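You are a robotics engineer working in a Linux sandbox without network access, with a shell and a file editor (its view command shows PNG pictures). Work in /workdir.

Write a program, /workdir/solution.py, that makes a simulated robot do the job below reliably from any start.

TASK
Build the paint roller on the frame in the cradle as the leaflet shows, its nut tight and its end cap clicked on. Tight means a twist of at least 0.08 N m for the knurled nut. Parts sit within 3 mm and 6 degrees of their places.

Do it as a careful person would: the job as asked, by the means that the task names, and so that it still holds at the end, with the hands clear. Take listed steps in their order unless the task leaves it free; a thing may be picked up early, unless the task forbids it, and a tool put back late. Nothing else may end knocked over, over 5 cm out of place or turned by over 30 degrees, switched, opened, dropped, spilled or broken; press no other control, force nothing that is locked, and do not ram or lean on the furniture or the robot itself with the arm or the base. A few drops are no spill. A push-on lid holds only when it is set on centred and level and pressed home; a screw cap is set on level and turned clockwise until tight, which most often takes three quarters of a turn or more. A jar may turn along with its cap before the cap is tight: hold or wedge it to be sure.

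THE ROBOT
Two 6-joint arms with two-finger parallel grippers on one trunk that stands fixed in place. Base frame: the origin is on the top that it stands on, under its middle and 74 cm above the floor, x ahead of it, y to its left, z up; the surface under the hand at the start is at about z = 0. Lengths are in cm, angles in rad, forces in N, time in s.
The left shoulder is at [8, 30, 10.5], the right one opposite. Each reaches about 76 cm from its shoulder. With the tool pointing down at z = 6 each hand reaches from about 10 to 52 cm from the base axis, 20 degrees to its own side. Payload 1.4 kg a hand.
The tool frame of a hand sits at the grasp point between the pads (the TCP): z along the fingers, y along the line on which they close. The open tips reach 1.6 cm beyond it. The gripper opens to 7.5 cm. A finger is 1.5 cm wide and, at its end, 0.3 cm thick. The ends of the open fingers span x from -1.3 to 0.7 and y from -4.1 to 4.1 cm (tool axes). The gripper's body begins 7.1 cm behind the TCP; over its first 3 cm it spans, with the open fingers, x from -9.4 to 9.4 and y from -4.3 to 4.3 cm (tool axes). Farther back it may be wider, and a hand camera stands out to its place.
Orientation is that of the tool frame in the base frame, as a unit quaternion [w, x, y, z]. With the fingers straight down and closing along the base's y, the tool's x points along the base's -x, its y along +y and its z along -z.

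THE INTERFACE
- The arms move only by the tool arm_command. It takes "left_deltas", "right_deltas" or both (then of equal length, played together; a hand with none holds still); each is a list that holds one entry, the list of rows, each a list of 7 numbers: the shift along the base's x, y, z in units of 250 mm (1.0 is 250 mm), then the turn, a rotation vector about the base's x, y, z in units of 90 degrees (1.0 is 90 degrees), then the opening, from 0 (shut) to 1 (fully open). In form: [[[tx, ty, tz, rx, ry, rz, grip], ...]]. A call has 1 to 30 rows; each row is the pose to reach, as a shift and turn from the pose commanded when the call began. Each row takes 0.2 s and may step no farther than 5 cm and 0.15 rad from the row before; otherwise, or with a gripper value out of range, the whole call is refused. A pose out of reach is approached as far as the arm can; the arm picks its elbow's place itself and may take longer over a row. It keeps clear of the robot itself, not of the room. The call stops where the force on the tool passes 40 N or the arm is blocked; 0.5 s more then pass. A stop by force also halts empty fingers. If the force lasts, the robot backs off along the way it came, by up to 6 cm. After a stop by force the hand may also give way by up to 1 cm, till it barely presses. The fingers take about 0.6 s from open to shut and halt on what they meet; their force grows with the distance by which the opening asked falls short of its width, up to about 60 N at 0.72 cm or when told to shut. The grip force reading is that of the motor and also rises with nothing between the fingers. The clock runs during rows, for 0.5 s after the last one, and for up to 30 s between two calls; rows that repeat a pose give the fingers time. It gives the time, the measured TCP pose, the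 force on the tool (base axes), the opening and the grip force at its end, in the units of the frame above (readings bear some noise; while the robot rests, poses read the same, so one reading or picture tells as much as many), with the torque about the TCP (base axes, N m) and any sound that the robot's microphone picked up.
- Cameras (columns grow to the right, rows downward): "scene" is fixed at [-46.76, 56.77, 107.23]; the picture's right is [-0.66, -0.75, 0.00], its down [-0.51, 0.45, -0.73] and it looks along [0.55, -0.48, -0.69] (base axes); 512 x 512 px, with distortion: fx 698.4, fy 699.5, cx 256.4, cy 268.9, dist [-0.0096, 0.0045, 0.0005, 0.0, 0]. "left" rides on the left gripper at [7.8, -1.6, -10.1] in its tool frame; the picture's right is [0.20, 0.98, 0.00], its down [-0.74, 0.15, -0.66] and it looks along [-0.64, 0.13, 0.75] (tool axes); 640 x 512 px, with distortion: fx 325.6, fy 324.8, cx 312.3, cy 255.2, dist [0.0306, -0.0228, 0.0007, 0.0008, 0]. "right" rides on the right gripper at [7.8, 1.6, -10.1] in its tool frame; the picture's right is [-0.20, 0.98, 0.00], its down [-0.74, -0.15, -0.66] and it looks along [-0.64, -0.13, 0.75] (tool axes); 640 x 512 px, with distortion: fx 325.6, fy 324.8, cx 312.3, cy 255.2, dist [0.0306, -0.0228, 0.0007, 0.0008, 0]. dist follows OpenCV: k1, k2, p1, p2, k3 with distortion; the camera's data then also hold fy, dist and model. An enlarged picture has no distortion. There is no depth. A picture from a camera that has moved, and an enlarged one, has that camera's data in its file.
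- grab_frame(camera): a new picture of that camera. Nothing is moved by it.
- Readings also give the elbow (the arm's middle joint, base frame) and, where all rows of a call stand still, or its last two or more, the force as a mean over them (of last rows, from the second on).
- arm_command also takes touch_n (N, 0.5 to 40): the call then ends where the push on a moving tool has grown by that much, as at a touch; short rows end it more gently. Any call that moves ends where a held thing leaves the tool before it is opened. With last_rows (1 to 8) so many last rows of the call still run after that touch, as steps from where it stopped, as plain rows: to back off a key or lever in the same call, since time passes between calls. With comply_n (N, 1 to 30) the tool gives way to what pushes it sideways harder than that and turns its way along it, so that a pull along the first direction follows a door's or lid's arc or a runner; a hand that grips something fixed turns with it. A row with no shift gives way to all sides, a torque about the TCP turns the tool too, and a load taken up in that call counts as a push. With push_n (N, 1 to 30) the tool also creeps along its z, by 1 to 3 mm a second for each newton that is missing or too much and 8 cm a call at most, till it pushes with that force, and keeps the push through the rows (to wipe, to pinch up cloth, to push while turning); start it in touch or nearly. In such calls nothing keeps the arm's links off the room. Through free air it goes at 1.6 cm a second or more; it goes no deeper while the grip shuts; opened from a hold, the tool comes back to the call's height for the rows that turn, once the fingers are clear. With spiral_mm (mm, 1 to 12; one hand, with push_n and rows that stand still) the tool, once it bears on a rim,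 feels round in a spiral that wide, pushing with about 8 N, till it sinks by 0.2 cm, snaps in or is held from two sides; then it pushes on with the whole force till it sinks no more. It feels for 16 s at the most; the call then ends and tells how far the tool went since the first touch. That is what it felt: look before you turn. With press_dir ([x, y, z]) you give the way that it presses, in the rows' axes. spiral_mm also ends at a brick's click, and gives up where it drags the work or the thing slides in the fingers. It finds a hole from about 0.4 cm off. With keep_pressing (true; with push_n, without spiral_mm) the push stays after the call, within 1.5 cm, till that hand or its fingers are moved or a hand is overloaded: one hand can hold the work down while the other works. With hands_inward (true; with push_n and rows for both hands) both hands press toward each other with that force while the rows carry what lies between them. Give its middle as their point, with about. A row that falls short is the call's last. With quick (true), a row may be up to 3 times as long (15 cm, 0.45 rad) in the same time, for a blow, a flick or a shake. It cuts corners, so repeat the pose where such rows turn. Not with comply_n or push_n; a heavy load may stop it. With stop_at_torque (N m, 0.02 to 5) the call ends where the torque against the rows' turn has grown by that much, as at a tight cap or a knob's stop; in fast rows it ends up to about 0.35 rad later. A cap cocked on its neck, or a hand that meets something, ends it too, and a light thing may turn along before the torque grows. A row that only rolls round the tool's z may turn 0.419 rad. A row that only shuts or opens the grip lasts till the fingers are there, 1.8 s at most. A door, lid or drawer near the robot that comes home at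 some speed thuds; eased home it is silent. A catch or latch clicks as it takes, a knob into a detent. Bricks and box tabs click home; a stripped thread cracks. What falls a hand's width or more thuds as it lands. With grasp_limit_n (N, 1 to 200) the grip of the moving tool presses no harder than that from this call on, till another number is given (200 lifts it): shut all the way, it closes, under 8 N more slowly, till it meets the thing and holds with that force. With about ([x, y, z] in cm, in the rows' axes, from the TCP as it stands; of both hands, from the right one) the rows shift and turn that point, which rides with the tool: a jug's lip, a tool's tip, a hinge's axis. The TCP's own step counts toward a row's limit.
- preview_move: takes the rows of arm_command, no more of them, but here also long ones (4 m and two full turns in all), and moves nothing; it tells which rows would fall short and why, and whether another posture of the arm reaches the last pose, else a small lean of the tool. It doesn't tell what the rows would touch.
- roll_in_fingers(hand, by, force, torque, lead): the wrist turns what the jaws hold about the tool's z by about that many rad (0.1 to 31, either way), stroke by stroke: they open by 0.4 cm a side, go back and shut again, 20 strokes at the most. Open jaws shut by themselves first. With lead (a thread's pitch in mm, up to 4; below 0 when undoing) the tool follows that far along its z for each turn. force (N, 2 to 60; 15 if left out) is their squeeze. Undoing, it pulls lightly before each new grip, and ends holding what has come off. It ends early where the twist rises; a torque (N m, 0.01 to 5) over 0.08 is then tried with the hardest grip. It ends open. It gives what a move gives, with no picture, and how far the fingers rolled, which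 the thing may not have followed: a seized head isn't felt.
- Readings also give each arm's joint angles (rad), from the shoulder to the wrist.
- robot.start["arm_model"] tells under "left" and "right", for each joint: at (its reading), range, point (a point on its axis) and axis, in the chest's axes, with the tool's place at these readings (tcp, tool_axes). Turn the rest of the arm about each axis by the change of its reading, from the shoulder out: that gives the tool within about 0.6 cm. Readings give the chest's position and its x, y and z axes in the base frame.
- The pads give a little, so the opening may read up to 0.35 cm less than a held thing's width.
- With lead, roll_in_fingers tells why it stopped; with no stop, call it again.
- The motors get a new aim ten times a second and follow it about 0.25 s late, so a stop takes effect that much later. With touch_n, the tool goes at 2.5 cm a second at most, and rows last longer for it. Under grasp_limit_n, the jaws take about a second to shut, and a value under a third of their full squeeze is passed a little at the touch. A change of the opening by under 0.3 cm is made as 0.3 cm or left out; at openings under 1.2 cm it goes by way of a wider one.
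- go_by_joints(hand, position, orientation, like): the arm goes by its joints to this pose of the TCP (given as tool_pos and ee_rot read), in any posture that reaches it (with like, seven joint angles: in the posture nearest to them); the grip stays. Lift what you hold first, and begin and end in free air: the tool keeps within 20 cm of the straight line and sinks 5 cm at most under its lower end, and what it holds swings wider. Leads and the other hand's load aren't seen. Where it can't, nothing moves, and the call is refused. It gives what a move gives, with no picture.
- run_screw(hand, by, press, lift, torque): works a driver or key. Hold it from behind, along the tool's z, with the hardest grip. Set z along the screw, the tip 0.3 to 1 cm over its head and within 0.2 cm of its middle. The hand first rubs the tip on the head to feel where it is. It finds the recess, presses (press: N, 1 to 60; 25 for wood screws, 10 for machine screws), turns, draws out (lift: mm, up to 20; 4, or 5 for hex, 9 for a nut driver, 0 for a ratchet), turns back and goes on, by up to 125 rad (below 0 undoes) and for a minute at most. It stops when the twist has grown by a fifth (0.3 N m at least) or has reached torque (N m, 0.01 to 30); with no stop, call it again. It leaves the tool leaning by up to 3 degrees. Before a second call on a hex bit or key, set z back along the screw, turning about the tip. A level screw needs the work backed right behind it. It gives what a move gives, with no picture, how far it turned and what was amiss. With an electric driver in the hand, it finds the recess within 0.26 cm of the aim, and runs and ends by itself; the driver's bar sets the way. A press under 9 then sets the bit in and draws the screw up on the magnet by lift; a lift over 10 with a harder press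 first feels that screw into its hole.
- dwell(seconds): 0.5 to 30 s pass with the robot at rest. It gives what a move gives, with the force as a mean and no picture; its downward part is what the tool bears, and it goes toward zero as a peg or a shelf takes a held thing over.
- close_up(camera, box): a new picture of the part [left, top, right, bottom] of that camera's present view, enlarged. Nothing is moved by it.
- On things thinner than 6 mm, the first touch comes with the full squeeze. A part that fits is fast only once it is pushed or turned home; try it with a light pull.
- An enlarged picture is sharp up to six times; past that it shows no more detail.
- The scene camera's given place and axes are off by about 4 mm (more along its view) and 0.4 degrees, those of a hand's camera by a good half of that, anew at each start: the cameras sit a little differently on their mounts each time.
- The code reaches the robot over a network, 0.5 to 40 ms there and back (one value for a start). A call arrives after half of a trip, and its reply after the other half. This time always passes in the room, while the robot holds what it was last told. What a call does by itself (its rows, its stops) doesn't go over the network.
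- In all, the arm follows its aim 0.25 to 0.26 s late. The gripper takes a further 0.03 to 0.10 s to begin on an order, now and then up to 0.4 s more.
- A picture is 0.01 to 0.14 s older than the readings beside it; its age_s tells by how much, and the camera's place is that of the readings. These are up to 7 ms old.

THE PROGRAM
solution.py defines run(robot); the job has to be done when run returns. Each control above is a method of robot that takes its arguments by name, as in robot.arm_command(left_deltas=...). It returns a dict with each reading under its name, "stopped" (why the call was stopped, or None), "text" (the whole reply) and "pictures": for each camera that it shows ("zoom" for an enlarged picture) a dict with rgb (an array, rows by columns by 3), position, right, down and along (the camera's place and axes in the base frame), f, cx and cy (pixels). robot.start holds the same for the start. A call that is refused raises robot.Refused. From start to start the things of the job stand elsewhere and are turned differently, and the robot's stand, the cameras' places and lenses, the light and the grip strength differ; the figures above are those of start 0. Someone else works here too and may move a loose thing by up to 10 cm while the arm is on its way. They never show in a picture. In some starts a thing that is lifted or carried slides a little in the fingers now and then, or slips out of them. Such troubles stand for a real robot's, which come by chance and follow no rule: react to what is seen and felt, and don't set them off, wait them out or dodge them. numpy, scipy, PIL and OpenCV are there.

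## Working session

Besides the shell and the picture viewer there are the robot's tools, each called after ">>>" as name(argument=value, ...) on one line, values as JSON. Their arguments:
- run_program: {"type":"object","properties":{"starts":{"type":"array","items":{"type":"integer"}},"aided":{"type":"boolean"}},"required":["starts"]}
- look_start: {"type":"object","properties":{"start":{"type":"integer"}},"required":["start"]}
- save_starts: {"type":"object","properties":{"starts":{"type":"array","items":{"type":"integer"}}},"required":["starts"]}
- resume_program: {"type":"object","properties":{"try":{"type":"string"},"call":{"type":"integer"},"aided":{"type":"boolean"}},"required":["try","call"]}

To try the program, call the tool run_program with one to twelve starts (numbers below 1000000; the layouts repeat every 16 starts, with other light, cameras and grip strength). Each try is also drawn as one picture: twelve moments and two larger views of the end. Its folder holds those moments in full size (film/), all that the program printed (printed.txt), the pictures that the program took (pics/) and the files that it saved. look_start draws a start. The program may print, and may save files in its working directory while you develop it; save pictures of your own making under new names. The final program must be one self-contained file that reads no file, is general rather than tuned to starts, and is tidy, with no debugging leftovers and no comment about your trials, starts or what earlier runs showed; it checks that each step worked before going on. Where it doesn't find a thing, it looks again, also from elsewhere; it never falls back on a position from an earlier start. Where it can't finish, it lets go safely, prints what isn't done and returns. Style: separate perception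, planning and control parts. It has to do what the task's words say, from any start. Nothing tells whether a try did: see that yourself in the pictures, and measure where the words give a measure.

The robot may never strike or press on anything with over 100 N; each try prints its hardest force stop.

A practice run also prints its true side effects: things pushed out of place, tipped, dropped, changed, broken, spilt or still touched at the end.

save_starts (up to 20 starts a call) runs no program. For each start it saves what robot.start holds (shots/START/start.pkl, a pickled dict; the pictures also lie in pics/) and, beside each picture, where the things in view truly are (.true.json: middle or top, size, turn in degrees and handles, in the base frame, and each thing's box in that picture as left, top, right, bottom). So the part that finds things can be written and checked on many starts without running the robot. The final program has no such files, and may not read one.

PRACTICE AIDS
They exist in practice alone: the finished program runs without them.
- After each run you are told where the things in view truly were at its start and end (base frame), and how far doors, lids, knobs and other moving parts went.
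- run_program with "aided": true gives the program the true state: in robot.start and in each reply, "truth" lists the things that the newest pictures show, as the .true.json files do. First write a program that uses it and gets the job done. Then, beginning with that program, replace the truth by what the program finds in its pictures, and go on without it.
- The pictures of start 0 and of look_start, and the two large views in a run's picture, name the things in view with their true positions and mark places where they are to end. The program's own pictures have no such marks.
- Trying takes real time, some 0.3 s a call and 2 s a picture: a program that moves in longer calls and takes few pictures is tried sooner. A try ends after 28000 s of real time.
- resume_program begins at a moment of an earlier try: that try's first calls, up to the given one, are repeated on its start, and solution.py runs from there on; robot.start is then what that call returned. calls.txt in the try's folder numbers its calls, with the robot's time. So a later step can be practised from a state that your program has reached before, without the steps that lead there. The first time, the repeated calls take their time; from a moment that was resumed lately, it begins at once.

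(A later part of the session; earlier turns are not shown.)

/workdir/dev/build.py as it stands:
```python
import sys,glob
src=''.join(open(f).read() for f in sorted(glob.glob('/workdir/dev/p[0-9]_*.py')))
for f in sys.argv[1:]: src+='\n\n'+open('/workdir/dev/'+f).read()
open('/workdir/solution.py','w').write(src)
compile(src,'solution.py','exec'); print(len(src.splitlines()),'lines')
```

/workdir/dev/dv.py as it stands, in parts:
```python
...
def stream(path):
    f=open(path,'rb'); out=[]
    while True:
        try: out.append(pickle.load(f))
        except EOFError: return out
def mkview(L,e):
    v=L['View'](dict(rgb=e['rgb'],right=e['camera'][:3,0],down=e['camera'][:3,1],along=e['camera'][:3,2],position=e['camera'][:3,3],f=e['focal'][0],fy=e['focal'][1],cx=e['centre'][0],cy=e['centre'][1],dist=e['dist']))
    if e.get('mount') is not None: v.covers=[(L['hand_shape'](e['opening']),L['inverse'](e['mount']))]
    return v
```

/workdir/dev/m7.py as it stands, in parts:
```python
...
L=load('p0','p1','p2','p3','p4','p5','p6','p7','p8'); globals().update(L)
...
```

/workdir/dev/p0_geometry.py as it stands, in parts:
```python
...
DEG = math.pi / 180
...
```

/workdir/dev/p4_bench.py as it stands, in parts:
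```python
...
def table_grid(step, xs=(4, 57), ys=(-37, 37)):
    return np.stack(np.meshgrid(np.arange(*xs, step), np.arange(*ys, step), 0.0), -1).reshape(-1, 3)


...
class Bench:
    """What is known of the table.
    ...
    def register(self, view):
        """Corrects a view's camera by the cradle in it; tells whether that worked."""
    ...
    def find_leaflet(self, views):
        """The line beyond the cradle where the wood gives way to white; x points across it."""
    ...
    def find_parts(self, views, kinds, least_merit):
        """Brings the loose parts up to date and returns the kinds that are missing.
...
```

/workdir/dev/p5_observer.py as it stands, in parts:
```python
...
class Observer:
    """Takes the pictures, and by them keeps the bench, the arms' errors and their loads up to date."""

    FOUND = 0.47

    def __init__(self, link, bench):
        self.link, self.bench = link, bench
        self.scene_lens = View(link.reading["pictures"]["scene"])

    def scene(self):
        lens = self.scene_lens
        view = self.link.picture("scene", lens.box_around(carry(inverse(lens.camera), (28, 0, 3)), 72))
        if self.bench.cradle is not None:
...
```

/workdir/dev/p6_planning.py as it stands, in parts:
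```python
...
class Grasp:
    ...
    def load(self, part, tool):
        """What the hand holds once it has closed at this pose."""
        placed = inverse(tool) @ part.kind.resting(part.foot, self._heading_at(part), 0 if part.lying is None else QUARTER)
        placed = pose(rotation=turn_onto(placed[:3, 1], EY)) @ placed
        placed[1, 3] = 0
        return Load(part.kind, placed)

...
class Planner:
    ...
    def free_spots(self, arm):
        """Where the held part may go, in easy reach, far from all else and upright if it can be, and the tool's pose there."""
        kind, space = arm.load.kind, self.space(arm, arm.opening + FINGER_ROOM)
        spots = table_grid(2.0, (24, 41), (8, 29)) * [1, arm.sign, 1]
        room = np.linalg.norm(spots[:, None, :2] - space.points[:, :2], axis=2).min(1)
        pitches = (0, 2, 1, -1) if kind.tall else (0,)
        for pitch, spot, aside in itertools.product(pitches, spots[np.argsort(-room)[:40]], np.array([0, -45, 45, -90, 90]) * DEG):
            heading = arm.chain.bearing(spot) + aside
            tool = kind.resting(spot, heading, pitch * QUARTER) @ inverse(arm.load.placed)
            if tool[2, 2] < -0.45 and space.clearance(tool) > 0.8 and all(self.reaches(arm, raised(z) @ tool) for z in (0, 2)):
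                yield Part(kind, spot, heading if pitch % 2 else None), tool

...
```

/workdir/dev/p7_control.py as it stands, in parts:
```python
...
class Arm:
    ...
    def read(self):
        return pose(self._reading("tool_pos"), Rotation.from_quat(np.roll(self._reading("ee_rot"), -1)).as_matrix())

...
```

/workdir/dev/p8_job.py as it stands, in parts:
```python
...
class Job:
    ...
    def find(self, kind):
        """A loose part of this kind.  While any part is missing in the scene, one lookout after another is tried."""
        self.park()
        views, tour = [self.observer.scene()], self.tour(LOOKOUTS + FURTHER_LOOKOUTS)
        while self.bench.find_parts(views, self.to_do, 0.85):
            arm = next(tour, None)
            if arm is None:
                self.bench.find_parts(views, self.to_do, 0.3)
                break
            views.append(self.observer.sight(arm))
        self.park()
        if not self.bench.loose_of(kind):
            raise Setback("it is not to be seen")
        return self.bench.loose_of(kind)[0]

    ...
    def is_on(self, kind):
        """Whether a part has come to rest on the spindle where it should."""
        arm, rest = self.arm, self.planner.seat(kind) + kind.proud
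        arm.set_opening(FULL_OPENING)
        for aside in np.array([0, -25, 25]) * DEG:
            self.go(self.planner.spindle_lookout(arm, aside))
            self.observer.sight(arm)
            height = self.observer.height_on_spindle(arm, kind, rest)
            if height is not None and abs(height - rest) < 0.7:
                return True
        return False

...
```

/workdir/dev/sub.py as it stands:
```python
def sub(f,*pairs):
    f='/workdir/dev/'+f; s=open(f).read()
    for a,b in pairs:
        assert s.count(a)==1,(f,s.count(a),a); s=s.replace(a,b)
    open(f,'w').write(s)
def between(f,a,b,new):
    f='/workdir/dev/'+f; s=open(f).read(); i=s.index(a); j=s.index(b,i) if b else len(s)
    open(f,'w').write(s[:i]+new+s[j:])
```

```bash
cd /workdir && grep -E "^(46[89]|470|51[4-9]) " runs/027_start5/out.txt | cut -c1-150; cat dev/show.py; python3 dev/show.py 027_start5 3 470 515 519
```

```text
468    fit cradle 0.76 [ 0.04 -0.08 -0.09] [0.07 0.14 0.04]
469    fit spindle 0.74 [-0.1  -0.01 -0.  ] [-0.09 -0.19  0.  ]
469   spindle [-0.16  0.02 16.4 ]
470    fit sleeve 0.75 [ 0.08 -0.03  0.45] [-0.23 -0.21  0.  ]
470 ON sleeve 0.44 [([25.0, 1.1, 10.3], 1)]
470 ===== end cap cpu 35
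470 SAVED end cap
514    fit cradle 0.82 [0.01 0.14 0.01] [ 0.1  -0.01 -0.23]
515    fit end cap 0.45 [-0.08 -0.04  0.05] [ 0.53 -0.64  0.  ]
515 ON end cap None [([24.9, 1.2, 16.2], 1)]
517  go right [21.13 -1.05 20.21] miss 0.39 margin 13.78
518    fit cradle 0.68 [ 0.05 -0.01 -0.03] [0.11 0.16 0.18]
519    fit end cap 0.60 [-0.08  0.19  0.14] [-0.47 -0.39 -0.  ]
519 ON end cap 0.14 [([24.9, 1.2, 16.2], 1)]
519 ===== click
519 SAVED click
# show.py RUNDIR cols n1 n2 ... : overlays of logged fits
import sys; sys.path.insert(0,'/workdir/dev')
from dv import *
L=load('p0','p1','p2','p3'); globals().update(L)
K={k.name:k.shape for k in L.values() if type(k).__name__=='Kind'}; K.update(cradle=CRADLE,spindle=SPINDLE,frame=FRAME)
def view_of(es):
    e=[e for e in es if e['rgb'] is not None][0]; v=mkview(L,dict(e,rgb=cv2.imdecode(e['rgb'],1))); v.covers=[(hand_shape(o),p) for o,p in e['own']]; return v
if __name__=='__main__':
    run=glob.glob(f'/workdir/runs/{sys.argv[1]}*')[0]; ims=[]; vs=stream(run+'/views.pkl')
    for n in sys.argv[3:]:
        es=[e for e in vs if e['n']==int(n)]
        if not es: print('no',n); continue
        v=view_of(es); e=max(es,key=lambda e:e['support']); P=inverse(e['camera'])@e['P']
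        items=[(Outline(v,K[e['tag']],P,[(K[c],inverse(e['camera'])@p) for c,p in e['covers']],spacing=12).drawn(P)[0],(255,0,255))] if e['tag'] in K else []
        im=overlay(v,items,1)
        if e['side']!='scene': im=np.ascontiguousarray(im[::-1,::-1])
        cv2.putText(im,'%s %.2f'%(n,e['support']),(3,14),0,0.5,(255,0,255),1); ims.append(im)
    sheet(ims,'/tmp/a.png',int(sys.argv[2]))
```

View /tmp/a.png

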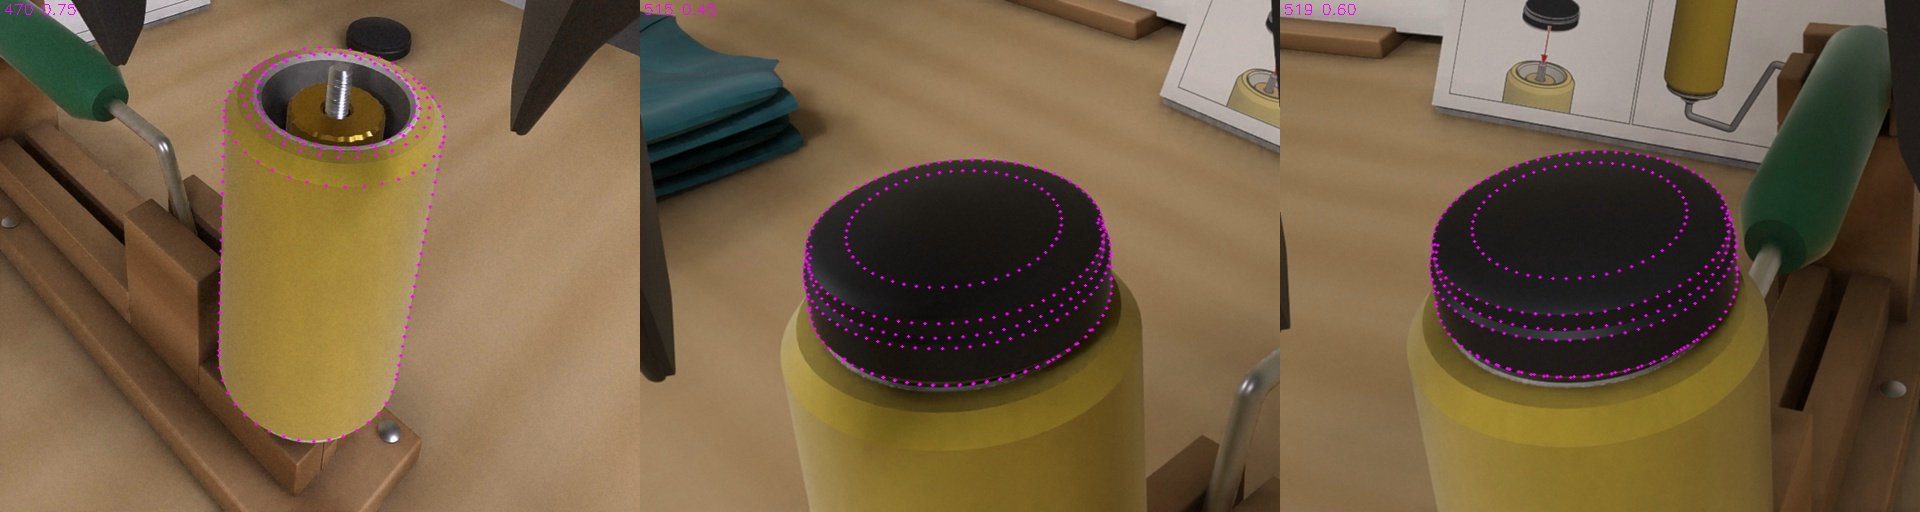

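```bash
cd /workdir && cat > dev/st4.py <<'EOF'
import sys,glob,re,collections,numpy as np
S=collections.defaultdict(list)
for d in sorted(sum((glob.glob(f'/workdir/runs/{p}*') for p in sys.argv[1:]),[])):
    try: L=open(d+'/out.txt').read().split('\n')
    except: continue
    best={}
    for i,l in enumerate(L):
        m=re.match(r'(\d+)    fit ([a-z ]+) (\d\.\d+)',l)
        if m:
            nxt=next((x for x in L[i+1:i+4] if ' fit ' not in x or not x.startswith(m[1]+' ')),'')
            ctx='foot' if ' foot ' in nxt and nxt.startswith(m[1]+' ') else 'on' if ' ON ' in nxt and nxt.startswith(m[1]+' ') else 'other'
            k=(m[2],ctx,m[1]); best[k]=max(best.get(k,0),float(m[3]))
    for (a,b,n),v in best.items(): S[a,b].append((v,d[-10:]+':'+n))
for k in sorted(S):
    v=sorted(S[k]); print(k,len(v),'med %.2f'%v[len(v)//2][0],[x[0] for x in v[:6]],v[0][1])
EOF
python3 dev/st4.py 025 022 027; grep -h " ON " runs/025*/out.txt runs/022*/out.txt | awk '{k=$3; v=($4=="hub"||$4=="cap")?$5:$4; a[k]=a[k]" "v} END{for(k in a) print k,a[k]}'
```

```text
('cage', 'foot') 33 med 0.65 [0.53, 0.57, 0.6, 0.6, 0.61, 0.61] 025_start3:113
('cage', 'on') 11 med 0.72 [0.63, 0.67, 0.68, 0.69, 0.69, 0.72] 022_start7:170
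('cage', 'other') 33 med 0.63 [0.6, 0.6, 0.61, 0.61, 0.62, 0.62] 025_start1:141
('collar', 'foot') 72 med 0.80 [0.7, 0.74, 0.74, 0.75, 0.76, 0.76] 025_start8:199
('collar', 'on') 22 med 0.75 [0.47, 0.5, 0.51, 0.52, 0.56, 0.56] 025_start8:79
('collar', 'other') 105 med 0.88 [0.75, 0.77, 0.78, 0.8, 0.8, 0.8] 025_start8:47
('cradle', 'other') 935 med 0.80 [0.31, 0.32, 0.34, 0.34, 0.34, 0.35] 022_start2:209
('end cap', 'foot') 32 med 0.61 [0.52, 0.54, 0.56, 0.56, 0.58, 0.58] 25_start10:365
('end cap', 'on') 10 med 0.63 [0.45, 0.6, 0.6, 0.61, 0.63, 0.63] 027_start5:515
('end cap', 'other') 29 med 0.58 [0.52, 0.53, 0.54, 0.56, 0.56, 0.57] 25_start10:380
('flanged hub', 'foot') 33 med 0.87 [0.81, 0.84, 0.84, 0.84, 0.85, 0.85] 025_start3:72
('flanged hub', 'on') 11 med 0.89 [0.88, 0.88, 0.88, 0.88, 0.89, 0.89] 025_start1:115
('flanged hub', 'other') 47 med 0.86 [0.83, 0.84, 0.84, 0.84, 0.84, 0.84] 025_start1:103
('hand', 'other') 28 med 0.98 [0.91, 0.97, 0.97, 0.98, 0.98, 0.98] 025_start3:2
('nut', 'foot') 27 med 0.81 [0.71, 0.72, 0.73, 0.73, 0.76, 0.76] 025_start3:210
('nut', 'on') 17 med 0.67 [0.22, 0.22, 0.22, 0.23, 0.23, 0.24] 022_start2:249
('nut', 'other') 27 med 0.86 [0.79, 0.8, 0.81, 0.82, 0.82, 0.84] 025_start3:227
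('plain hub', 'foot') 34 med 0.85 [0.75, 0.78, 0.78, 0.8, 0.8, 0.8] 022_start2:130
('plain hub', 'on') 11 med 0.79 [0.6, 0.6, 0.78, 0.79, 0.79, 0.79] 025_start1:193
('plain hub', 'other') 51 med 0.76 [0.68, 0.68, 0.68, 0.69, 0.69, 0.7] 022_start2:139
('sleeve', 'foot') 38 med 0.72 [0.2, 0.25, 0.27, 0.3, 0.3, 0.65] 027_start5:381
('sleeve', 'on') 9 med 0.69 [0.57, 0.67, 0.68, 0.69, 0.69, 0.69] 25_start10:354
('sleeve', 'other') 29 med 0.76 [0.72, 0.72, 0.73, 0.73, 0.74, 0.74] 025_start8:378
('spindle', 'other') 119 med 0.85 [0, 0, 0, 0, 0, 0] 025_start3:426
end  0.32 0.08 0.12 0.09 0.12 0.30 0.09 0.32
nut  0.32 0.41 0.36 0.29 0.43 0.31 0.31 0.31 None None None None None None None None 0.37
plain  0.08 0.38 0.09 0.14 0.05 0.45 0.24 -0.00 0.02 0.10 0.11
flanged  0.10 0.14 0.09 -0.04 0.04 0.09 0.01 0.12 0.06 0.10 0.06
cage  0.14 0.16 0.15 0.08 0.08 0.15 0.09 0.10 0.15 0.15 0.23
sleeve  0.29 0.30 0.28 0.35 0.34 0.31 0.27 0.27
collar  0.09 0.25 0.52 0.65 0.58 0.13 -0.06 0.13 0.23 0.17 0.58 None 0.04 0.34 0.69 0.44 0.11 0.03 0.10 0.55 0.59 0.10
```

```bash
cd /workdir && python3 - <<'EOF'
import sys; sys.path.insert(0,'/workdir/dev')
from sub import *
sub('p5_observer.py',("    FOUND = 0.47\n","    FOUND = 0.39\n"))
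sub('p6_planning.py',("table_grid(2.0, (24, 41), (8, 29))","table_grid(2.0, (26, 41), (8, 25))"))
sub('p8_job.py',("abs(height - rest) < 0.7","abs(height - rest) < 0.85"))
EOF
cat dev/m10.py; cat > dev/m12.py <<'EOF'
import sys; sys.path.insert(0,'/workdir/dev')
from dv import *
L=load('p0','p1','p2','p3','p4'); globals().update(L)
for run in sorted(sum((glob.glob(f'/workdir/runs/{p}*') for p in sys.argv[1:]),[])):
    try: st=pickle.load(open(sorted(glob.glob(run+'/state_*.pkl'))[0],'rb'))
    except Exception: continue
    b=Bench(); vars(b).update(st['bench']); o=['%.1f/%.0f |'%(b.leaflet[0,3],math.atan2(b.leaflet[1,0],b.leaflet[0,0])/DEG)]
    for e in stream(run+'/views.pkl'):
        if e['side']=='scene' and e['rgb'] is not None and e['n']>20:
            v=mkview(L,dict(e,rgb=cv2.imdecode(e['rgb'],1))); b.register(v); t=time.time(); b.find_leaflet([v]); o.append('%.1f/%.0f'%(b.leaflet[0,3],math.atan2(b.leaflet[1,0],b.leaflet[0,0])/DEG))
    print(run[-11:],*o,'%.1fs'%(time.time()-t),flush=True)
EOF
python3 dev/m12.py 027 025 024
```

```text
# finder on logged views: RUN kinds n...
import sys; sys.path.insert(0,'/workdir/dev')
from dv import *
L=load('p0','p1','p2','p3','p4'); globals().update(L)
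run=glob.glob(f'/workdir/runs/{sys.argv[1]}*')[0]; vs=stream(run+'/views.pkl'); kinds=[L[k] for k in sys.argv[2].split(',')]
b=Bench(); vars(b).update(pickle.load(open(sorted(glob.glob(run+'/state_*.pkl'))[0],'rb'))['bench']); V=[]
for n in sys.argv[3:]:
    es=[e for e in vs if e['n']==int(n) and e['tag']=='cradle']
    if not es: continue
    e=es[0]; v=mkview(L,dict(e,rgb=cv2.imdecode(e['rgb'],1))); v.covers=[(hand_shape(o),p) for o,p in e['own']]
    if e['support']>.55: v.camera=b.cradle@inverse(e['P'])@v.camera
    V.append(v); print(n,[('%.2f'%m,p.foot[:2].round(1),p.lying and round(p.lying/DEG)) for k in kinds for m,p in sorted(b._sightings([v],[colour_masks(v)],k),key=lambda e:-e[0])[:3]])
b.find_parts(V,kinds,.3); print([(p.foot,p.lying) for p in b.loose])
/025_start0 54.3/3 | 54.8/-1 54.3/3 54.3/3 54.3/3 54.3/3 54.3/3 54.3/3 54.3/3 54.3/3 0.2s
/025_start1 55.1/-2 | 55.1/-2 55.1/-2 55.1/-2 55.1/-2 55.1/-2 55.1/-2 0.2s
025_start10 52.5/2 | 52.5/2 52.5/2 52.5/2 52.5/2 52.5/2 52.5/2 52.5/2 52.5/2 52.5/2 52.5/2 0.2s
/025_start2 47.3/-8 | 46.8/-10 46.8/-10 0.2s
/025_start3 52.7/4 | 52.7/4 52.7/4 52.7/4 52.7/4 52.7/4 52.7/4 52.7/4 52.7/4 52.7/4 52.7/4 52.7/4 0.2s
/025_start5 54.0/-6 | 54.0/-6 54.0/-6 54.0/-6 54.0/-6 54.0/-6 54.0/-6 54.0/-6 54.0/-6 54.0/-6 54.0/-6 54.0/-6 54.0/-6 54.0/-6 54.0/-6 54.0/-6 0.2s
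/025_start6 54.5/6 | 54.5/6 54.5/6 54.5/4 54.5/6 54.5/4 54.5/6 54.5/6 54.5/6 54.5/6 54.5/6 0.2s
/025_start8 51.8/-4 | 51.3/-6 51.3/-6 51.8/-4 51.8/-4 51.8/-4 51.3/-6 51.8/-4 51.8/-2 51.8/-4 0.2s
/025_start9 54.8/0 | 55.3/0 54.8/2 54.8/2 54.8/2 54.8/2 54.8/2 54.3/2 54.3/0 54.3/0 54.3/0 54.8/2 54.8/2 0.2s
/027_start5 54.0/-6 | 54.0/-6 54.0/-6 54.0/-6 54.0/-6 0.2s
```

```bash
cd /workdir && python3 - <<'EOF'
import sys; sys.path.insert(0,'/workdir/dev')
from sub import *
sub('p8_job.py',("        while self.bench.find_parts(views, self.to_do, 0.85):\n","        self.bench.find_leaflet(views)\n        while self.bench.find_parts(views, self.to_do, 0.85):\n"))
EOF
python3 dev/build.py log.py; mkdir -p old/v3 && cp dev/p[0-9]_*.py dev/log.py old/v3/; free -m
```

```text
1773 lines
               total        used        free      shared  buff/cache   available
Mem:            3984         375        3376          13         457        3609
Swap:              0           0           0
```

>>> run_program(starts=[1,2,4,12,13,14,15], aided=true)

```text
start 1: the program ran to its end; ended at 1008 s after 599 calls; force stops 0; side effects: none; picture: runs/028_start1/film.png
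truly, at the start (base frame, cm): spindle collar middle [8.2, -4.4, 0.5], turned -146.0 degrees; spindle collar middle [39.2, 12.6, 0.5], turned -161.0 degrees; flanged roller hub middle [29.8, 25.8, 0.9], turned -176.0 degrees; roller cage middle [24.9, 9.2, 2.4], turned -161.0 degrees; plain roller hub middle [31.9, 10.6, 0.7], turned 46.0 degrees; roller sleeve middle [16.4, 23.2, 5.1], turned 66.0 degrees; knurled nut middle [35.9, -13.7, 0.6], turned -34.0 degrees; roller end cap middle [10.4, 5.0, 0.6], turned 34.0 degrees; folded teal t-shirt middle [33.7, 42.5, 3.1], turned -89.0 degrees; folded teal t-shirt middle [34.0, 42.9, 1.0], turned -91.0 degrees; roller frame middle [36.2, 1.0, 9.3], turned 0.0 degrees; leaflet middle [65.1, -1.1, 13.3], turned -92.0 degrees
truly, at the end (base frame, cm): roller sleeve middle [24.9, 0.9, 10.3], turned 10.0 degrees; knurled nut middle [24.8, 0.8, 14.5], turned -6.0 degrees; roller end cap middle [24.8, 0.7, 16.1], turned 51.0 degrees; folded teal t-shirt middle [33.7, 42.5, 3.1], turned -89.0 degrees; folded teal t-shirt middle [34.0, 42.9, 1.0], turned -91.0 degrees; roller frame middle [36.1, 0.9, 9.3], turned 0.0 degrees
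The paint roller is built.

start 2: the program ran to its end; ended at 1284 s after 1301 calls; force stops 0; side effects: none; picture: runs/028_start2/film.png
truly, at the start (base frame, cm): spindle collar middle [19.5, -6.2, 0.5], turned -13.0 degrees; spindle collar middle [15.6, 21.5, 0.5], turned -89.0 degrees; flanged roller hub middle [37.1, -12.5, 0.9], turned -171.0 degrees; roller cage middle [31.8, 10.2, 2.4], turned -46.0 degrees; plain roller hub middle [28.6, -7.3, 0.7], turned 63.0 degrees; roller sleeve middle [12.0, -5.7, 5.1], turned -65.0 degrees; knurled nut middle [9.8, -16.7, 0.6], turned 90.0 degrees; roller end cap middle [40.1, -25.9, 0.6], turned 158.0 degrees; folded teal t-shirt middle [28.7, 42.5, 3.1], turned -89.0 degrees; folded teal t-shirt middle [29.0, 42.9, 1.0], turned -91.0 degrees; leaflet middle [57.2, 5.7, 13.3], turned -99.0 degrees; roller frame middle [31.2, 1.0, 9.3], turned 0.0 degrees
truly, at the end (base frame, cm): spindle collar middle [19.9, 1.0, 13.3], turned -11.0 degrees; flanged roller hub middle [20.0, 1.0, 5.7], turned -113.0 degrees; roller cage middle [20.0, 1.0, 9.0], turned -103.0 degrees; plain roller hub middle [20.0, 1.0, 12.1], turned 46.0 degrees; roller sleeve middle [20.0, 1.0, 10.3], turned -7.0 degrees; knurled nut middle [19.9, 1.1, 14.5], turned 151.0 degrees; roller end cap middle [19.9, 1.1, 16.1], turned -128.0 degrees; folded teal t-shirt middle [28.7, 42.5, 3.1], turned -89.0 degrees; folded teal t-shirt middle [29.0, 42.9, 1.0], turned -91.0 degrees; roller frame middle [31.2, 1.0, 9.3], turned 0.0 degrees
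Trying to mount the nut: the fingers missed it.
Trying to mount the sleeve: it is not where it seemed to be.
The paint roller is built.

start 4: the program ran to its end; ended at 931 s after 505 calls; force stops 0; side effects: none; picture: runs/028_start4/film.png
truly, at the start (base frame, cm): spindle collar middle [23.9, 19.8, 0.5], turned -67.0 degrees; spindle collar middle [31.4, -29.5, 0.5], turned 174.0 degrees; flanged roller hub middle [21.5, 8.5, 0.9], turned -33.0 degrees; roller cage middle [44.7, 14.8, 2.4], turned 128.0 degrees; plain roller hub middle [14.6, 2.0, 0.7], turned 83.0 degrees; roller sleeve middle [30.3, 10.9, 5.1], turned 38.0 degrees; knurled nut middle [24.9, -15.8, 0.6], turned 168.0 degrees; roller end cap middle [19.5, -28.0, 0.6], turned -55.0 degrees; folded teal t-shirt middle [33.7, 42.5, 3.1], turned -89.0 degrees; folded teal t-shirt middle [34.0, 42.9, 1.0], turned -91.0 degrees; roller frame middle [36.2, 1.0, 9.3], turned 0.0 degrees; leaflet middle [63.6, -11.7, 13.3], turned -95.0 degrees
truly, at the end (base frame, cm): flanged roller hub middle [25.0, 1.0, 5.7], turned 41.0 degrees; roller sleeve middle [25.0, 1.0, 10.3], turned 21.0 degrees; knurled nut middle [24.9, 1.0, 14.5], turned -170.0 degrees; roller end cap middle [24.8, 1.0, 16.1], turned 27.0 degrees; folded teal t-shirt middle [33.7, 42.5, 3.1], turned -89.0 degrees; folded teal t-shirt middle [34.0, 42.9, 1.0], turned -91.0 degrees; roller frame middle [36.1, 1.0, 9.3], turned 0.0 degrees
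The paint roller is built.

start 12: the program ran to its end; ended at 1098 s after 633 calls; force stops 0; side effects: none; picture: runs/028_start12/film.png
truly, at the start (base frame, cm): spindle collar middle [30.7, 27.3, 0.5], turned 105.0 degrees; spindle collar middle [34.4, -6.0, 0.5], turned 151.0 degrees; flanged roller hub middle [13.5, -10.2, 0.9], turned -135.0 degrees; roller cage middle [22.3, 15.8, 2.4], turned -179.0 degrees; plain roller hub middle [43.8, 13.3, 0.7], turned 18.0 degrees; roller sleeve middle [13.5, 8.5, 5.1], turned -32.0 degrees; knurled nut middle [40.2, -8.3, 0.6], turned 23.0 degrees; roller end cap middle [32.8, -28.8, 0.6], turned 156.0 degrees; folded teal t-shirt middle [33.7, 42.5, 3.1], turned -89.0 degrees; folded teal t-shirt middle [34.0, 42.9, 1.0], turned -91.0 degrees; roller frame middle [36.2, 1.0, 9.3], turned 0.0 degrees; leaflet middle [60.6, -3.4, 13.3], turned -93.0 degrees
truly, at the end (base frame, cm): flanged roller hub middle [25.0, 1.0, 5.7], turned -147.0 degrees; roller sleeve middle [24.9, 1.1, 10.3], turned -25.0 degrees; knurled nut middle [24.9, 1.0, 14.5], turned 81.0 degrees; roller end cap middle [24.9, 1.0, 16.1], turned -156.0 degrees; folded teal t-shirt middle [33.7, 42.5, 3.1], turned -89.0 degrees; folded teal t-shirt middle [34.0, 42.9, 1.0], turned -91.0 degrees; roller frame middle [36.2, 1.0, 9.3], turned 0.0 degrees
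Trying to mount the end cap: the arm was stopped on its way.
The paint roller is built.

start 13: the program ran to its end; ended at 943 s after 508 calls; force stops 0; side effects: none; picture: runs/028_start13/film.png
truly, at the start (base frame, cm): spindle collar middle [46.6, 15.3, 0.5], turned -147.0 degrees; spindle collar middle [20.1, -5.5, 0.5], turned -41.0 degrees; flanged roller hub middle [25.4, 19.2, 0.9], turned -96.0 degrees; roller cage middle [14.8, 4.4, 2.4], turned 102.0 degrees; roller sleeve middle [36.3, 15.5, 5.1], turned -39.0 degrees; knurled nut middle [44.6, -25.5, 0.6], turned 133.0 degrees; roller end cap middle [24.3, -23.1, 0.6], turned 112.0 degrees; folded teal t-shirt middle [33.7, 42.5, 3.1], turned -89.0 degrees; folded teal t-shirt middle [34.0, 42.9, 1.0], turned -91.0 degrees; roller frame middle [36.2, 1.0, 9.3], turned 0.0 degrees; leaflet middle [65.5, 2.4, 13.3], turned -89.0 degrees
truly, at the end (base frame, cm): roller sleeve middle [24.9, 1.2, 10.3], turned -69.0 degrees; knurled nut middle [24.8, 1.1, 14.5], turned -175.0 degrees; roller end cap middle [24.8, 1.1, 16.1], turned 155.0 degrees; folded teal t-shirt middle [33.7, 42.5, 3.1], turned -89.0 degrees; folded teal t-shirt middle [34.0, 42.9, 1.0], turned -91.0 degrees; roller frame middle [36.1, 1.0, 9.3], turned 0.0 degrees
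The paint roller is built.

start 14: the program ran to its end; ended at 962 s after 535 calls; force stops 0; side effects: none; picture: runs/028_start14/film.png
truly, at the start (base frame, cm): spindle collar middle [24.3, 13.0, 0.5], turned 87.0 degrees; spindle collar middle [26.8, -16.5, 0.5], turned 84.0 degrees; flanged roller hub middle [28.3, 20.2, 0.9], turned 19.0 degrees; roller cage middle [42.0, 12.4, 2.4], turned -2.0 degrees; plain roller hub middle [27.0, -9.6, 0.7], turned 70.0 degrees; roller sleeve middle [17.8, 20.0, 5.1], turned -1.0 degrees; knurled nut middle [16.9, 2.5, 0.6], turned -99.0 degrees; roller end cap middle [37.3, -16.8, 0.6], turned -27.0 degrees; folded teal t-shirt middle [33.7, 42.5, 3.1], turned -89.0 degrees; folded teal t-shirt middle [34.0, 42.9, 1.0], turned -91.0 degrees; roller frame middle [36.2, 1.0, 9.3], turned 0.0 degrees; leaflet middle [63.5, 3.1, 13.3], turned -81.0 degrees
truly, at the end (base frame, cm): flanged roller hub middle [24.9, 1.1, 5.7], turned -79.0 degrees; roller sleeve middle [24.8, 1.2, 10.3], turned -39.0 degrees; knurled nut middle [24.8, 1.2, 14.5], turned -120.0 degrees; roller end cap middle [24.8, 1.3, 16.1], turned 10.0 degrees; folded teal t-shirt middle [33.7, 42.5, 3.1], turned -89.0 degrees; folded teal t-shirt middle [34.0, 42.9, 1.0], turned -91.0 degrees; roller frame middle [36.1, 1.0, 9.3], turned -1.0 degrees
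The paint roller is built.

start 15: the program ran to its end; ended at 1146 s after 639 calls; force stops 0; side effects: none; picture: runs/028_start15/film.png
truly, at the start (base frame, cm): spindle collar middle [33.1, -17.0, 0.5], turned 61.0 degrees; spindle collar middle [20.3, 14.0, 0.5], turned -95.0 degrees; flanged roller hub middle [38.3, 22.5, 0.9], turned 51.0 degrees; roller cage middle [32.7, -8.0, 2.4], turned 141.0 degrees; plain roller hub middle [39.4, -6.8, 0.7], turned 130.0 degrees; roller sleeve middle [40.8, 11.6, 5.1], turned 38.0 degrees; knurled nut middle [26.8, -15.6, 0.6], turned -161.0 degrees; roller end cap middle [8.4, -12.5, 0.6], turned 110.0 degrees; folded teal t-shirt middle [33.7, 42.5, 3.1], turned -89.0 degrees; folded teal t-shirt middle [34.0, 42.9, 1.0], turned -91.0 degrees; roller frame middle [36.2, 1.0, 9.3], turned 0.0 degrees; leaflet middle [65.8, -0.9, 13.3], turned -90.0 degrees
truly, at the end (base frame, cm): flanged roller hub middle [25.1, 1.0, 5.7], turned -3.0 degrees; roller sleeve middle [25.1, 1.1, 10.3], turned 12.0 degrees; knurled nut middle [25.0, 1.2, 14.5], turned -137.0 degrees; roller end cap middle [25.0, 1.2, 16.1], turned 109.0 degrees; folded teal t-shirt middle [33.7, 42.5, 3.1], turned -89.0 degrees; folded teal t-shirt middle [34.0, 42.9, 1.0], turned -91.0 degrees; roller frame middle [36.2, 1.0, 9.3], turned 0.0 degrees
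Trying to mount the plain hub: the arm was stopped on its way.
Trying to mount the sleeve: it is not where it seemed to be.
Trying to mount the sleeve: the arm was stopped on its way.
The paint roller is built.
```

```bash
cd /workdir; for s in 1 2 4 12 13 14 15; do echo "== $s: previews $(grep -c PREVIEW runs/028_start$s/out.txt) $(tail -1 runs/028_start$s/out.txt)"; grep -E "!!|STOP|SHORT|missing|HEARD|SETDOWN" runs/028_start$s/out.txt | grep -v -E "torque grew|changed by as much|snap" | cut -c1-190 | awk '{k=$2 $3; if(k!=p) print; p=k}'; done
```

```text
== 1: previews 13 599 END cpu 164
230 SETDOWN
== 2: previews 599 1301 END cpu 237
58 SETDOWN
580   SHORT ["right hand out of reach, approached as far as the arm can: row 2 (row 2: the arm would meet the robot's body; short by 0.5 cm and 0.017 rad)"]
586 !! fetch the fingers missed it
901 SETDOWN
1147 !! fetch it is not where it seemed to be
1150   missing ['sleeve'] end(40.3,-25.3)
1202 SETDOWN
== 4: previews 7 505 END cpu 152
== 12: previews 0 633 END cpu 182
560   HEARD thud
560   STOP stopped in row 14 (right hand): the held thing left the tool; the commanded pose is now th
560 !! go the arm was stopped on its way
560 !! thread the arm was stopped on its way
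577   missing ['end cap'] 
== 13: previews 1 508 END cpu 157
== 14: previews 6 535 END cpu 152
== 15: previews 0 639 END cpu 209
182   HEARD thud
182   STOP stopped in row 8 (right hand): the held thing left the tool; the commanded pose is now the
182 !! go the arm was stopped on its way
182 !! thread the arm was stopped on its way
215 SETDOWN
502 !! fetch it is not where it seemed to be
506   missing ['sleeve'] end(7.8,-12.0)
529   STOP stopped in row 7 (left hand): the held thing left the tool; the commanded pose is now the 
529 !! go the arm was stopped on its way
529 !! thread the arm was stopped on its way
```

```bash
cd /workdir && v(){ grep -v -E " fit |PREVIEW|SAVED" runs/028_start$1/out.txt | awk -v a=$2 -v b=$3 '$1>=a && $1<=b' | cut -c1-170; echo; }; v 12 555 600; v 15 176 225; v 15 496 560
```

```text
555   foot end cap [ 31.71 -30.58  -0.04] None F 5.20
558 fetched right 4.51 [0.33 0.01 1.76] [-0.28  0.   -0.96]
560   HEARD thud
560   STOP stopped in row 14 (right hand): the held thing left the tool; the commanded pose is now th
560 !! go the arm was stopped on its way
560 !! thread the arm was stopped on its way
560  release F [-0.9 -1.4 -1.5] M 0.01
564  go right [22.18 -4.19 19.79] miss 0.24 margin 19.05
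566 ON end cap -1.03 [([34.5, -17.8, 0.6], 0)]
568  go right [20.92 -2.57 20.13] miss 0.31 margin 14.60
570 ON end cap None [([34.5, -17.8, 0.6], 0)]
572  go right [23.72 -4.87 19.95] miss 0.23 margin 16.65
574 ON end cap -1.06 [([34.5, -17.8, 0.6], 0)]
576  go right [ 23.03 -38.74  21.19] miss 0.33 margin 13.53
577   missing ['end cap'] 
580  go right [ 21.86 -26.03  20.87] miss 0.19 margin 12.08
583  go right [ 23.08 -39.16  21.12] miss 0.21 margin 13.56
584 fetch end cap [ 33.73 -19.7 ] None [([34.5, -17.8, 0.6], 0)] right aside 0 tilt 16
587  go right [ 33.09 -19.94   4.86] miss 0.46 margin 45.72
589   foot end cap [ 33.27 -19.72   0.11] None F 1.90
591   foot end cap [ 33.52 -19.62   0.09] None F 0.80
593   foot end cap [ 33.53 -19.61   0.09] None F 0.60
596 fetched right 4.43 [0.19 0.01 1.81] [-0.27  0.   -0.96]
598  go right [23.76 -0.79 21.22] miss 0.45 margin 4.62
600   spindle [-0.11 -0.05 16.4 ]

177   foot plain hub [38.53 -6.21  0.04] None F 1.40
180 fetched right 3.58 [0.3  0.01 1.75] [-0.28 -0.   -0.96]
182   HEARD thud
182   STOP stopped in row 8 (right hand): the held thing left the tool; the commanded pose is now the
182 !! go the arm was stopped on its way
182 !! thread the arm was stopped on its way
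182  release F [-0.8 -0.9  0. ] M 0.00
186  go right [21.96 -2.06 19.91] miss 0.11 margin 17.26
188   spindle [-0.2  -0.09 16.39]
189 ON plain hub None [([40.6, -5.4, 0.7], 180)]
191  go right [20.72 -0.94 20.1 ] miss 0.14 margin 15.45
193   spindle [-0.17 -0.04 16.4 ]
194 ON plain hub None [([40.6, -5.4, 0.7], 180)]
196  go right [23.67 -2.6  19.92] miss 0.13 margin 14.46
198   spindle [-0.27 -0.17 16.39]
199 ON plain hub None [([40.6, -5.4, 0.7], 180)]
201  go right [ 22.87 -39.07  21.01] miss 0.15 margin 14.18
203 fetch plain hub [39.56 -4.8 ] None [([40.6, -5.4, 0.7], 180)] right aside -105 tilt -14
206  go right [39.84 -4.9   5.07] miss 0.26 margin 24.24
208   foot plain hub [39.72 -4.9  -0.02] None F -0.40
210   foot plain hub [39.7  -4.84 -0.05] None F 1.90
212   foot plain hub [39.7  -4.84 -0.05] None F 1.10
215 fetched right 3.58 [-0.14 -0.    1.75] [ 0.24  0.   -0.97]
215 SETDOWN
218  go right [ 40.12 -24.02   3.76] miss 0.18 margin 5.08
220  release F [ 0.8 -0.5  4.8] M 0.03
224  go right [ 23.02 -39.06  21.09] miss 0.11 margin 13.66

497 fetch sleeve [39.98 12.16] None [([40.8, 11.6, 5.1], 0)] left aside 0 tilt 25
500  go left [39.5  12.33 13.73] miss 0.32 margin 30.31
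502   foot sleeve None None F 0.80
502 !! fetch it is not where it seemed to be
505  go left [23.06 39.13 21.08] miss 0.17 margin 12.79
506   missing ['sleeve'] end(7.8,-12.0)
509  go left [21.83 25.91 20.97] miss 0.19 margin 9.69
512  go left [23.19 39.17 21.09] miss 0.27 margin 12.24
513 fetch sleeve [34.22 18.46] None [([35.1, 17.8, 5.1], 0)] left aside 15 tilt 25
517  go left [34.38 18.43 14.01] miss 0.43 margin 32.89
519   foot sleeve [34.14 18.33  0.03] None F -1.60
522   foot sleeve [34.16 18.19  0.  ] None F 0.90
524   foot sleeve [34.16 18.22 -0.03] None F 2.30
527 fetched left 5.54 [ 2.25 -0.01  5.37] [-0.42  0.   -0.91]
529   STOP stopped in row 7 (left hand): the held thing left the tool; the commanded pose is now the 
529 !! go the arm was stopped on its way
529 !! thread the arm was stopped on its way
529  release F [-0.4  0.3 -0.6] M -0.05
533  go left [21.89  5.09 19.92] miss 0.16 margin 15.52
535   spindle [-0.14  0.1  16.4 ]
536 ON sleeve None [([36.1, 17.2, 5.1], 0)]
538  go left [23.53  5.36 20.09] miss 0.23 margin 11.21
540   spindle [-0.14  0.1  16.4 ]
541 ON sleeve None [([36.1, 17.2, 5.1], 0)]
543  go left [20.45  3.82 19.98] miss 0.18 margin 13.94
545   spindle [ 0.03  0.17 16.4 ]
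546 ON sleeve None [([36.1, 17.2, 5.1], 0)]
548  go left [23.06 38.85 21.09] miss 0.19 margin 12.37
550 fetch sleeve [35.34 17.7 ] None [([36.1, 17.2, 5.1], 0)] left aside -22 tilt 25
553  go left [34.82 17.72 13.68] miss 0.44 margin 29.58
555   foot sleeve [34.52 17.9  -0.02] None F 0.70
558   foot sleeve [35.11 17.63 -0.01] None F 0.80
560   foot sleeve [35.13 17.65 -0.05] None F 2.10
```

```bash
cd /workdir && grep -v -E " fit |SAVED" runs/028_start2/out.txt | awk '{if($2=="PREVIEW"){n++}else{if(n)print "   (" n " previews refused)"; n=0; print}}' | grep -E "previews|=====|fetch|!!|SETDOWN|missing|foot nut|foot sleeve|SHORT" | cut -c1-170
```

```text
40 ===== collar cpu 17
44 fetch collar [19.73 -5.59] None [([19.5, -6.2, 0.5], 0), ([15.6, 21.5, 0.5], 0)] left aside 8 tilt -14
58 fetched left 1.66 [0.03 0.01 1.75] [ 0.24  0.   -0.97]
58 SETDOWN
   (8 previews refused)
78 fetch collar [15.97 22.1 ] None [([38.3, 23.5, 0.5], 0), ([15.6, 21.5, 0.5], 0)] left aside 30 tilt 16
91 fetched left 1.66 [0.35 0.01 1.8 ] [-0.28 -0.   -0.96]
115 ===== flanged hub cpu 47
119 fetch flanged hub [ 37.11 -11.81] None [([37.1, -12.5, 0.9], 0)] right aside -22 tilt 16
132 fetched right 3.59 [0.39 0.01 2.14] [-0.28  0.   -0.96]
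153 ===== cage cpu 62
158 fetch cage [32.05 10.75] None [([31.8, 10.2, 2.4], 0)] left aside 30 tilt 19
171 fetched left 3.48 [0.94 0.02 3.16] [-0.33 -0.   -0.94]
193 ===== plain hub cpu 78
197 fetch plain hub [28.84 -6.79] None [([28.6, -7.3, 0.7], 0)] right aside 37 tilt 31
211 fetched right 3.59 [0.32 0.02 1.89] [-0.52 -0.   -0.86]
234 ===== collar cpu 97
238 fetch collar [38.53 23.87] None [([38.3, 23.5, 0.5], 0), ([20.1, 1.0, 4.4], 0)] left aside 0 tilt 16
251 fetched left 1.66 [0.19 0.   1.73] [-0.29 -0.   -0.96]
272 ===== nut cpu 110
   (294 previews refused)
570 fetch nut [ 10.19 -16.18] None [([9.8, -16.7, 0.6], 0)] right aside -38 tilt 16
575   foot nut [  9.95 -16.38   0.34] None F 1.70
579   foot nut [  9.82 -16.62   0.09] None F 19.80
580   SHORT ["right hand out of reach, approached as far as the arm can: row 2 (row 2: the arm would meet the robot's body; short by 0.5 cm and 0.017 rad)"]
581   foot nut [  9.82 -16.67   0.1 ] None F 16.10
582   SHORT ["right hand out of reach, approached as far as the arm can: row 1 (row 1: the arm would meet the robot's body; short by 0.5 cm and 0.017 rad)"]
583   foot nut [  9.83 -16.65   0.11] None F 17.70
584   SHORT ["right hand out of reach, approached as far as the arm can: row 1 (row 1: the arm would meet the robot's body; short by 0.5 cm and 0.017 rad)"]
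585   foot nut [  9.84 -16.63   0.13] None F 17.00
586 !! fetch the fingers missed it
   (297 previews refused)
888 fetch nut [ 10.07 -16.28] None [([9.8, -16.7, 0.6], 0)] right aside -52 tilt -4
893   foot nut [  9.91 -16.12   0.32] None F -0.60
896   foot nut [  9.93 -16.07   0.31] None F 1.00
898   foot nut [  9.91 -16.04   0.31] None F 0.90
901 fetched right 2.37 [-0.13  0.03  1.61] [ 0.07  0.   -1.  ]
901 SETDOWN
912 fetch nut [ 26.17 -15.93] None [([25.9, -16.5, 0.6], 0)] right aside -15 tilt 16
917   foot nut [ 25.67 -16.34   0.3 ] None F 0.80
919   foot nut [ 25.75 -16.12   0.34] None F 0.40
921   foot nut [ 25.78 -16.13   0.32] None F 0.90
924 fetched right 2.37 [0.21 0.03 1.83] [-0.28  0.   -0.96]
947 ===== tighten
1135 ===== sleeve cpu 180
1141 fetch sleeve [12.79 -5.2 ] None [([11.4, -4.8, 2.8], 90)] right aside -30 tilt 25
1147   foot sleeve None None F -0.10
1147 !! fetch it is not where it seemed to be
1150   missing ['sleeve'] end(40.3,-25.3)
1154   missing ['sleeve'] end(40.4,-25.3)
1157   missing ['sleeve'] end(40.4,-25.4)
1160   missing ['sleeve'] end(40.4,-25.4)
1163   missing ['sleeve'] end(40.4,-25.4)
1166   missing ['sleeve'] end(40.4,-25.4)
1169   missing ['sleeve'] end(40.5,-25.4)
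1172   missing ['sleeve'] end(40.4,-25.4)
1175   missing ['sleeve'] end(40.4,-25.3)
1181   missing ['sleeve'] end(40.4,-25.3)
1188 fetch sleeve [12.08 -4.29] 2.09 [([11.4, -4.8, 2.8], 90)] right aside 43 tilt 46
1194   foot sleeve [11.72 -4.43  0.04] 2.09 F 1.20
1197   foot sleeve [11.28 -3.61 -0.06] 2.08 F 0.20
1199   foot sleeve [11.26 -3.7   0.02] 2.09 F 1.10
1202 fetched right 5.48 [ 2.51 -0.13 -2.12] [-0.7   0.01  0.72]
1202 SETDOWN
1215 fetch sleeve [ 26. -16.] None [([26.0, -17.0, 5.1], 180)] right aside -7 tilt 25
1221   foot sleeve [ 26.16 -16.6    0.07] None F -1.30
1224   foot sleeve [ 26.16 -16.52   0.08] None F 0.40
1226   foot sleeve [ 26.16 -16.54   0.09] None F 1.00
1229 fetched right 5.55 [2.18 0.01 5.35] [-0.42 -0.   -0.91]
1252 ===== end cap cpu 221
1256 fetch end cap [ 40.39 -25.33] None [([40.1, -25.9, 0.6], 0)] right aside -15 tilt 26
1268 fetched right 4.44 [0.32 0.02 1.78] [-0.44  0.01 -0.9 ]
1285 ===== click
```

```bash
cd /workdir && cat > dev/tl.py <<'EOF'
# timeline of true moves of things: tl.py RUNPREFIX...
import sys,pickle,glob,numpy as np
for d in sorted(sum((glob.glob(f'/workdir/runs/{p}*') for p in sys.argv[1:]),[])):
    try: f=open(d+'/calls.pkl','rb')
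    except: continue
    last={}; n=0; o=[]; held=False
    while 1:
        try: name,k,r=pickle.load(f)
        except Exception: break
        n+=1
        if name not in('grab_frame','close_up'): 
            if name=='arm_command': H=[np.array(r[s+'_tool_pos']) for s in('left','right')]
            continue
        for t in r.get('truth') or []:
            if 'collar' in t['name'] or 'frame' in t['name']: continue
            c=np.array(t['centre']); key=t['name']+('%d'%(c[2]>2) if 'shirt' in t['name'] else '')
            if key in last:
                m,p,tilt=last[key]
                if c[2]<t['size'][2]/2+1 or c[2]<3.2:
                  if p[2]<5.3 and abs(c[1]-1)+abs(c[0]-25)>1 and abs(c[1]-1)+abs(c[0]-20)>1 and (np.linalg.norm(c[:2]-p[:2])>0.6 or abs((t.get('tilt')or 0)-tilt)>20): o.append('%s %d-%d %s->%s tilt %s'%(key,m,n,p[:2],c[:2],t.get('tilt')))
            last[key]=(n,c,t.get('tilt') or 0)
    print(d[-11:],' | '.join(o))
EOF
python3 dev/tl.py 028; grep -E "^(57[0-9]|58[0-6]) " runs/028_start2/out.txt | grep -v PREVIEW | cut -c1-130 | head -24; ls runs/028_start2/pics | awk -F_ '$1>=570 && $1<=600' | grep png | head -20
```

```text
/028_start1 
028_start12 roller end cap 558-565 [ 33.  -28.9]->[ 34.5 -17.8] tilt 0
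028_start13 
028_start14 
028_start15 plain roller hub 180-187 [39.5 -6.7]->[40.6 -5.4] tilt 180 | plain roller hub 215-219 [40.7 -5.4]->[ 40.9 -24.5] tilt 179 | roller sleeve 496-501 [40.8 11.6]->[35.5 17.4] tilt 2
/028_start2 roller sleeve 43-49 [12.  -5.7]->[ 14.9 -11.5] tilt 0 | roller sleeve 575-579 [ 14.8 -11.6]->[ 15.  -10.4] tilt 12 | roller sleeve 590-892 [ 15.1 -11.4]->[13.7 -8.8] tilt 31 | knurled nut 901-905 [  9.9 -16.5]->[ 25.8 -16.7] tilt 0
/028_start4 
570 fetch nut [ 10.19 -16.18] None [([9.8, -16.7, 0.6], 0)] right aside -38 tilt 16
573  go right [ 10.33 -16.67   4.9 ] miss 0.12 margin 29.29
574    fit cradle 0.31 [ 0.13 -0.04  0.1 ] [0.33 0.37 0.02]
575    fit nut 0.77 [-0.3  -0.34  0.34] [-0.21 -0.05  0.  ]
575    fit nut 0.76 [-0.31 -0.34  0.35] [-0.21 -0.05  0.  ]
575   foot nut [  9.95 -16.38   0.34] None F 1.70
579    fit nut 0.71 [-0.12 -0.24 -0.25] [-0.2   0.35 -0.  ]
579    fit nut 0.71 [-0.12 -0.24 -0.26] [-0.21  0.36 -0.  ]
579   foot nut [  9.82 -16.62   0.09] None F 19.80
580   SHORT ["right hand out of reach, approached as far as the arm can: row 2 (row 2: the arm would meet the robot's body; short 
581    fit nut 0.68 [-0.01 -0.05  0.01] [-0.3   0.26  0.  ]
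581    fit nut 0.67 [-0.01 -0.05  0.02] [-0.31  0.27 -0.  ]
581   foot nut [  9.82 -16.67   0.1 ] None F 16.10
582   SHORT ["right hand out of reach, approached as far as the arm can: row 1 (row 1: the arm would meet the robot's body; short 
583    fit nut 0.67 [0.01 0.02 0.01] [-0.36  0.28 -0.  ]
583    fit nut 0.68 [0.01 0.02 0.01] [-0.36  0.3  -0.  ]
583   foot nut [  9.83 -16.65   0.11] None F 17.70
584   SHORT ["right hand out of reach, approached as far as the arm can: row 1 (row 1: the arm would meet the robot's body; short 
585    fit nut 0.67 [0.02 0.01 0.02] [-0.37  0.28 -0.  ]
585    fit nut 0.67 [0.02 0.01 0.02] [-0.37  0.28 -0.  ]
585   foot nut [  9.84 -16.63   0.13] None F 17.00
585  release F [-4.8 -1.1 17. ] M 0.16
586 !! fetch the fingers missed it
```

```bash
cd /workdir && python3 - <<'EOF'
import sys,pickle,glob,numpy as np
np.set_printoptions(precision=1,suppress=True)
for f in sorted(glob.glob('runs/028_start2/state_*.pkl'),key=lambda f:int(f.split('_')[-1][:-4])):
    d=pickle.load(open(f,'rb')); print(d['n'],[(k[:3],p[:2]) for k,p,l in d['loose'] if k=='sleeve'],end=' ')
sys.path.insert(0,'dev')
from dv import *
print(); print([e['n'] for e in stream('runs/028_start2/views.pkl') if e['side']=='scene' and e['rgb'] is not None])
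EOF
python3 dev/m10.py 028_start2 SLEEVE 43 49 69 118 157 275; python3 dev/show.py 028_start2 3 43 49 69 275 574 892
```

```text
40 [('sle', array([12.6, -5.1]))] 91 [('sle', array([12.8, -5.2]))] 115 [('sle', array([12.8, -5.2]))] 132 [('sle', array([12.8, -5.2]))] 153 [('sle', array([12.8, -5.2]))] 171 [('sle', array([12.8, -5.2]))] 193 [('sle', array([12.8, -5.2]))] 211 [('sle', array([12.8, -5.2]))] 234 [('sle', array([12.8, -5.2]))] 251 [('sle', array([12.8, -5.2]))] 272 [('sle', array([12.8, -5.2]))] 924 [('sle', array([12.8, -5.2]))] 947 [('sle', array([12.8, -5.2]))] 1135 [('sle', array([12.8, -5.2]))] 1229 [] 1252 [] 1268 [] 1285 [] 
[1, 2, 3, 40, 43, 69, 118, 157, 196, 237, 275, 590, 911, 1140, 1150, 1214, 1255]
43 [('0.43', array([13.2, -5.3]), None), ('0.41', array([15.4, -3.9]), 50), ('0.41', array([13.6, -8.1]), 70)]
49 [('0.30', array([ 17.2, -13.5]), 130)]
69 [('0.47', array([ 19.2, -10.6]), 20), ('0.47', array([ 16.4, -14.5]), 90), ('0.30', array([ 21.3, -11.8]), 170)]
118 [('0.47', array([ 19.3, -10.7]), 10), ('0.47', array([ 16.3, -14.5]), 80), ('0.30', array([ 16. , -11.5]), None)]
157 [('0.47', array([ 19.2, -10.7]), 10), ('0.47', array([ 16.4, -14.7]), 100), ('0.37', array([ 16. , -11.5]), None)]
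275 [('0.47', array([ 19.1, -10.6]), 20), ('0.47', array([ 16.2, -14.5]), 80), ('0.37', array([ 16. , -11.5]), None)]
[(array([ 10.48 , -17.729,   0.   ]), np.float64(0.6981317007977318))]
no 892
```

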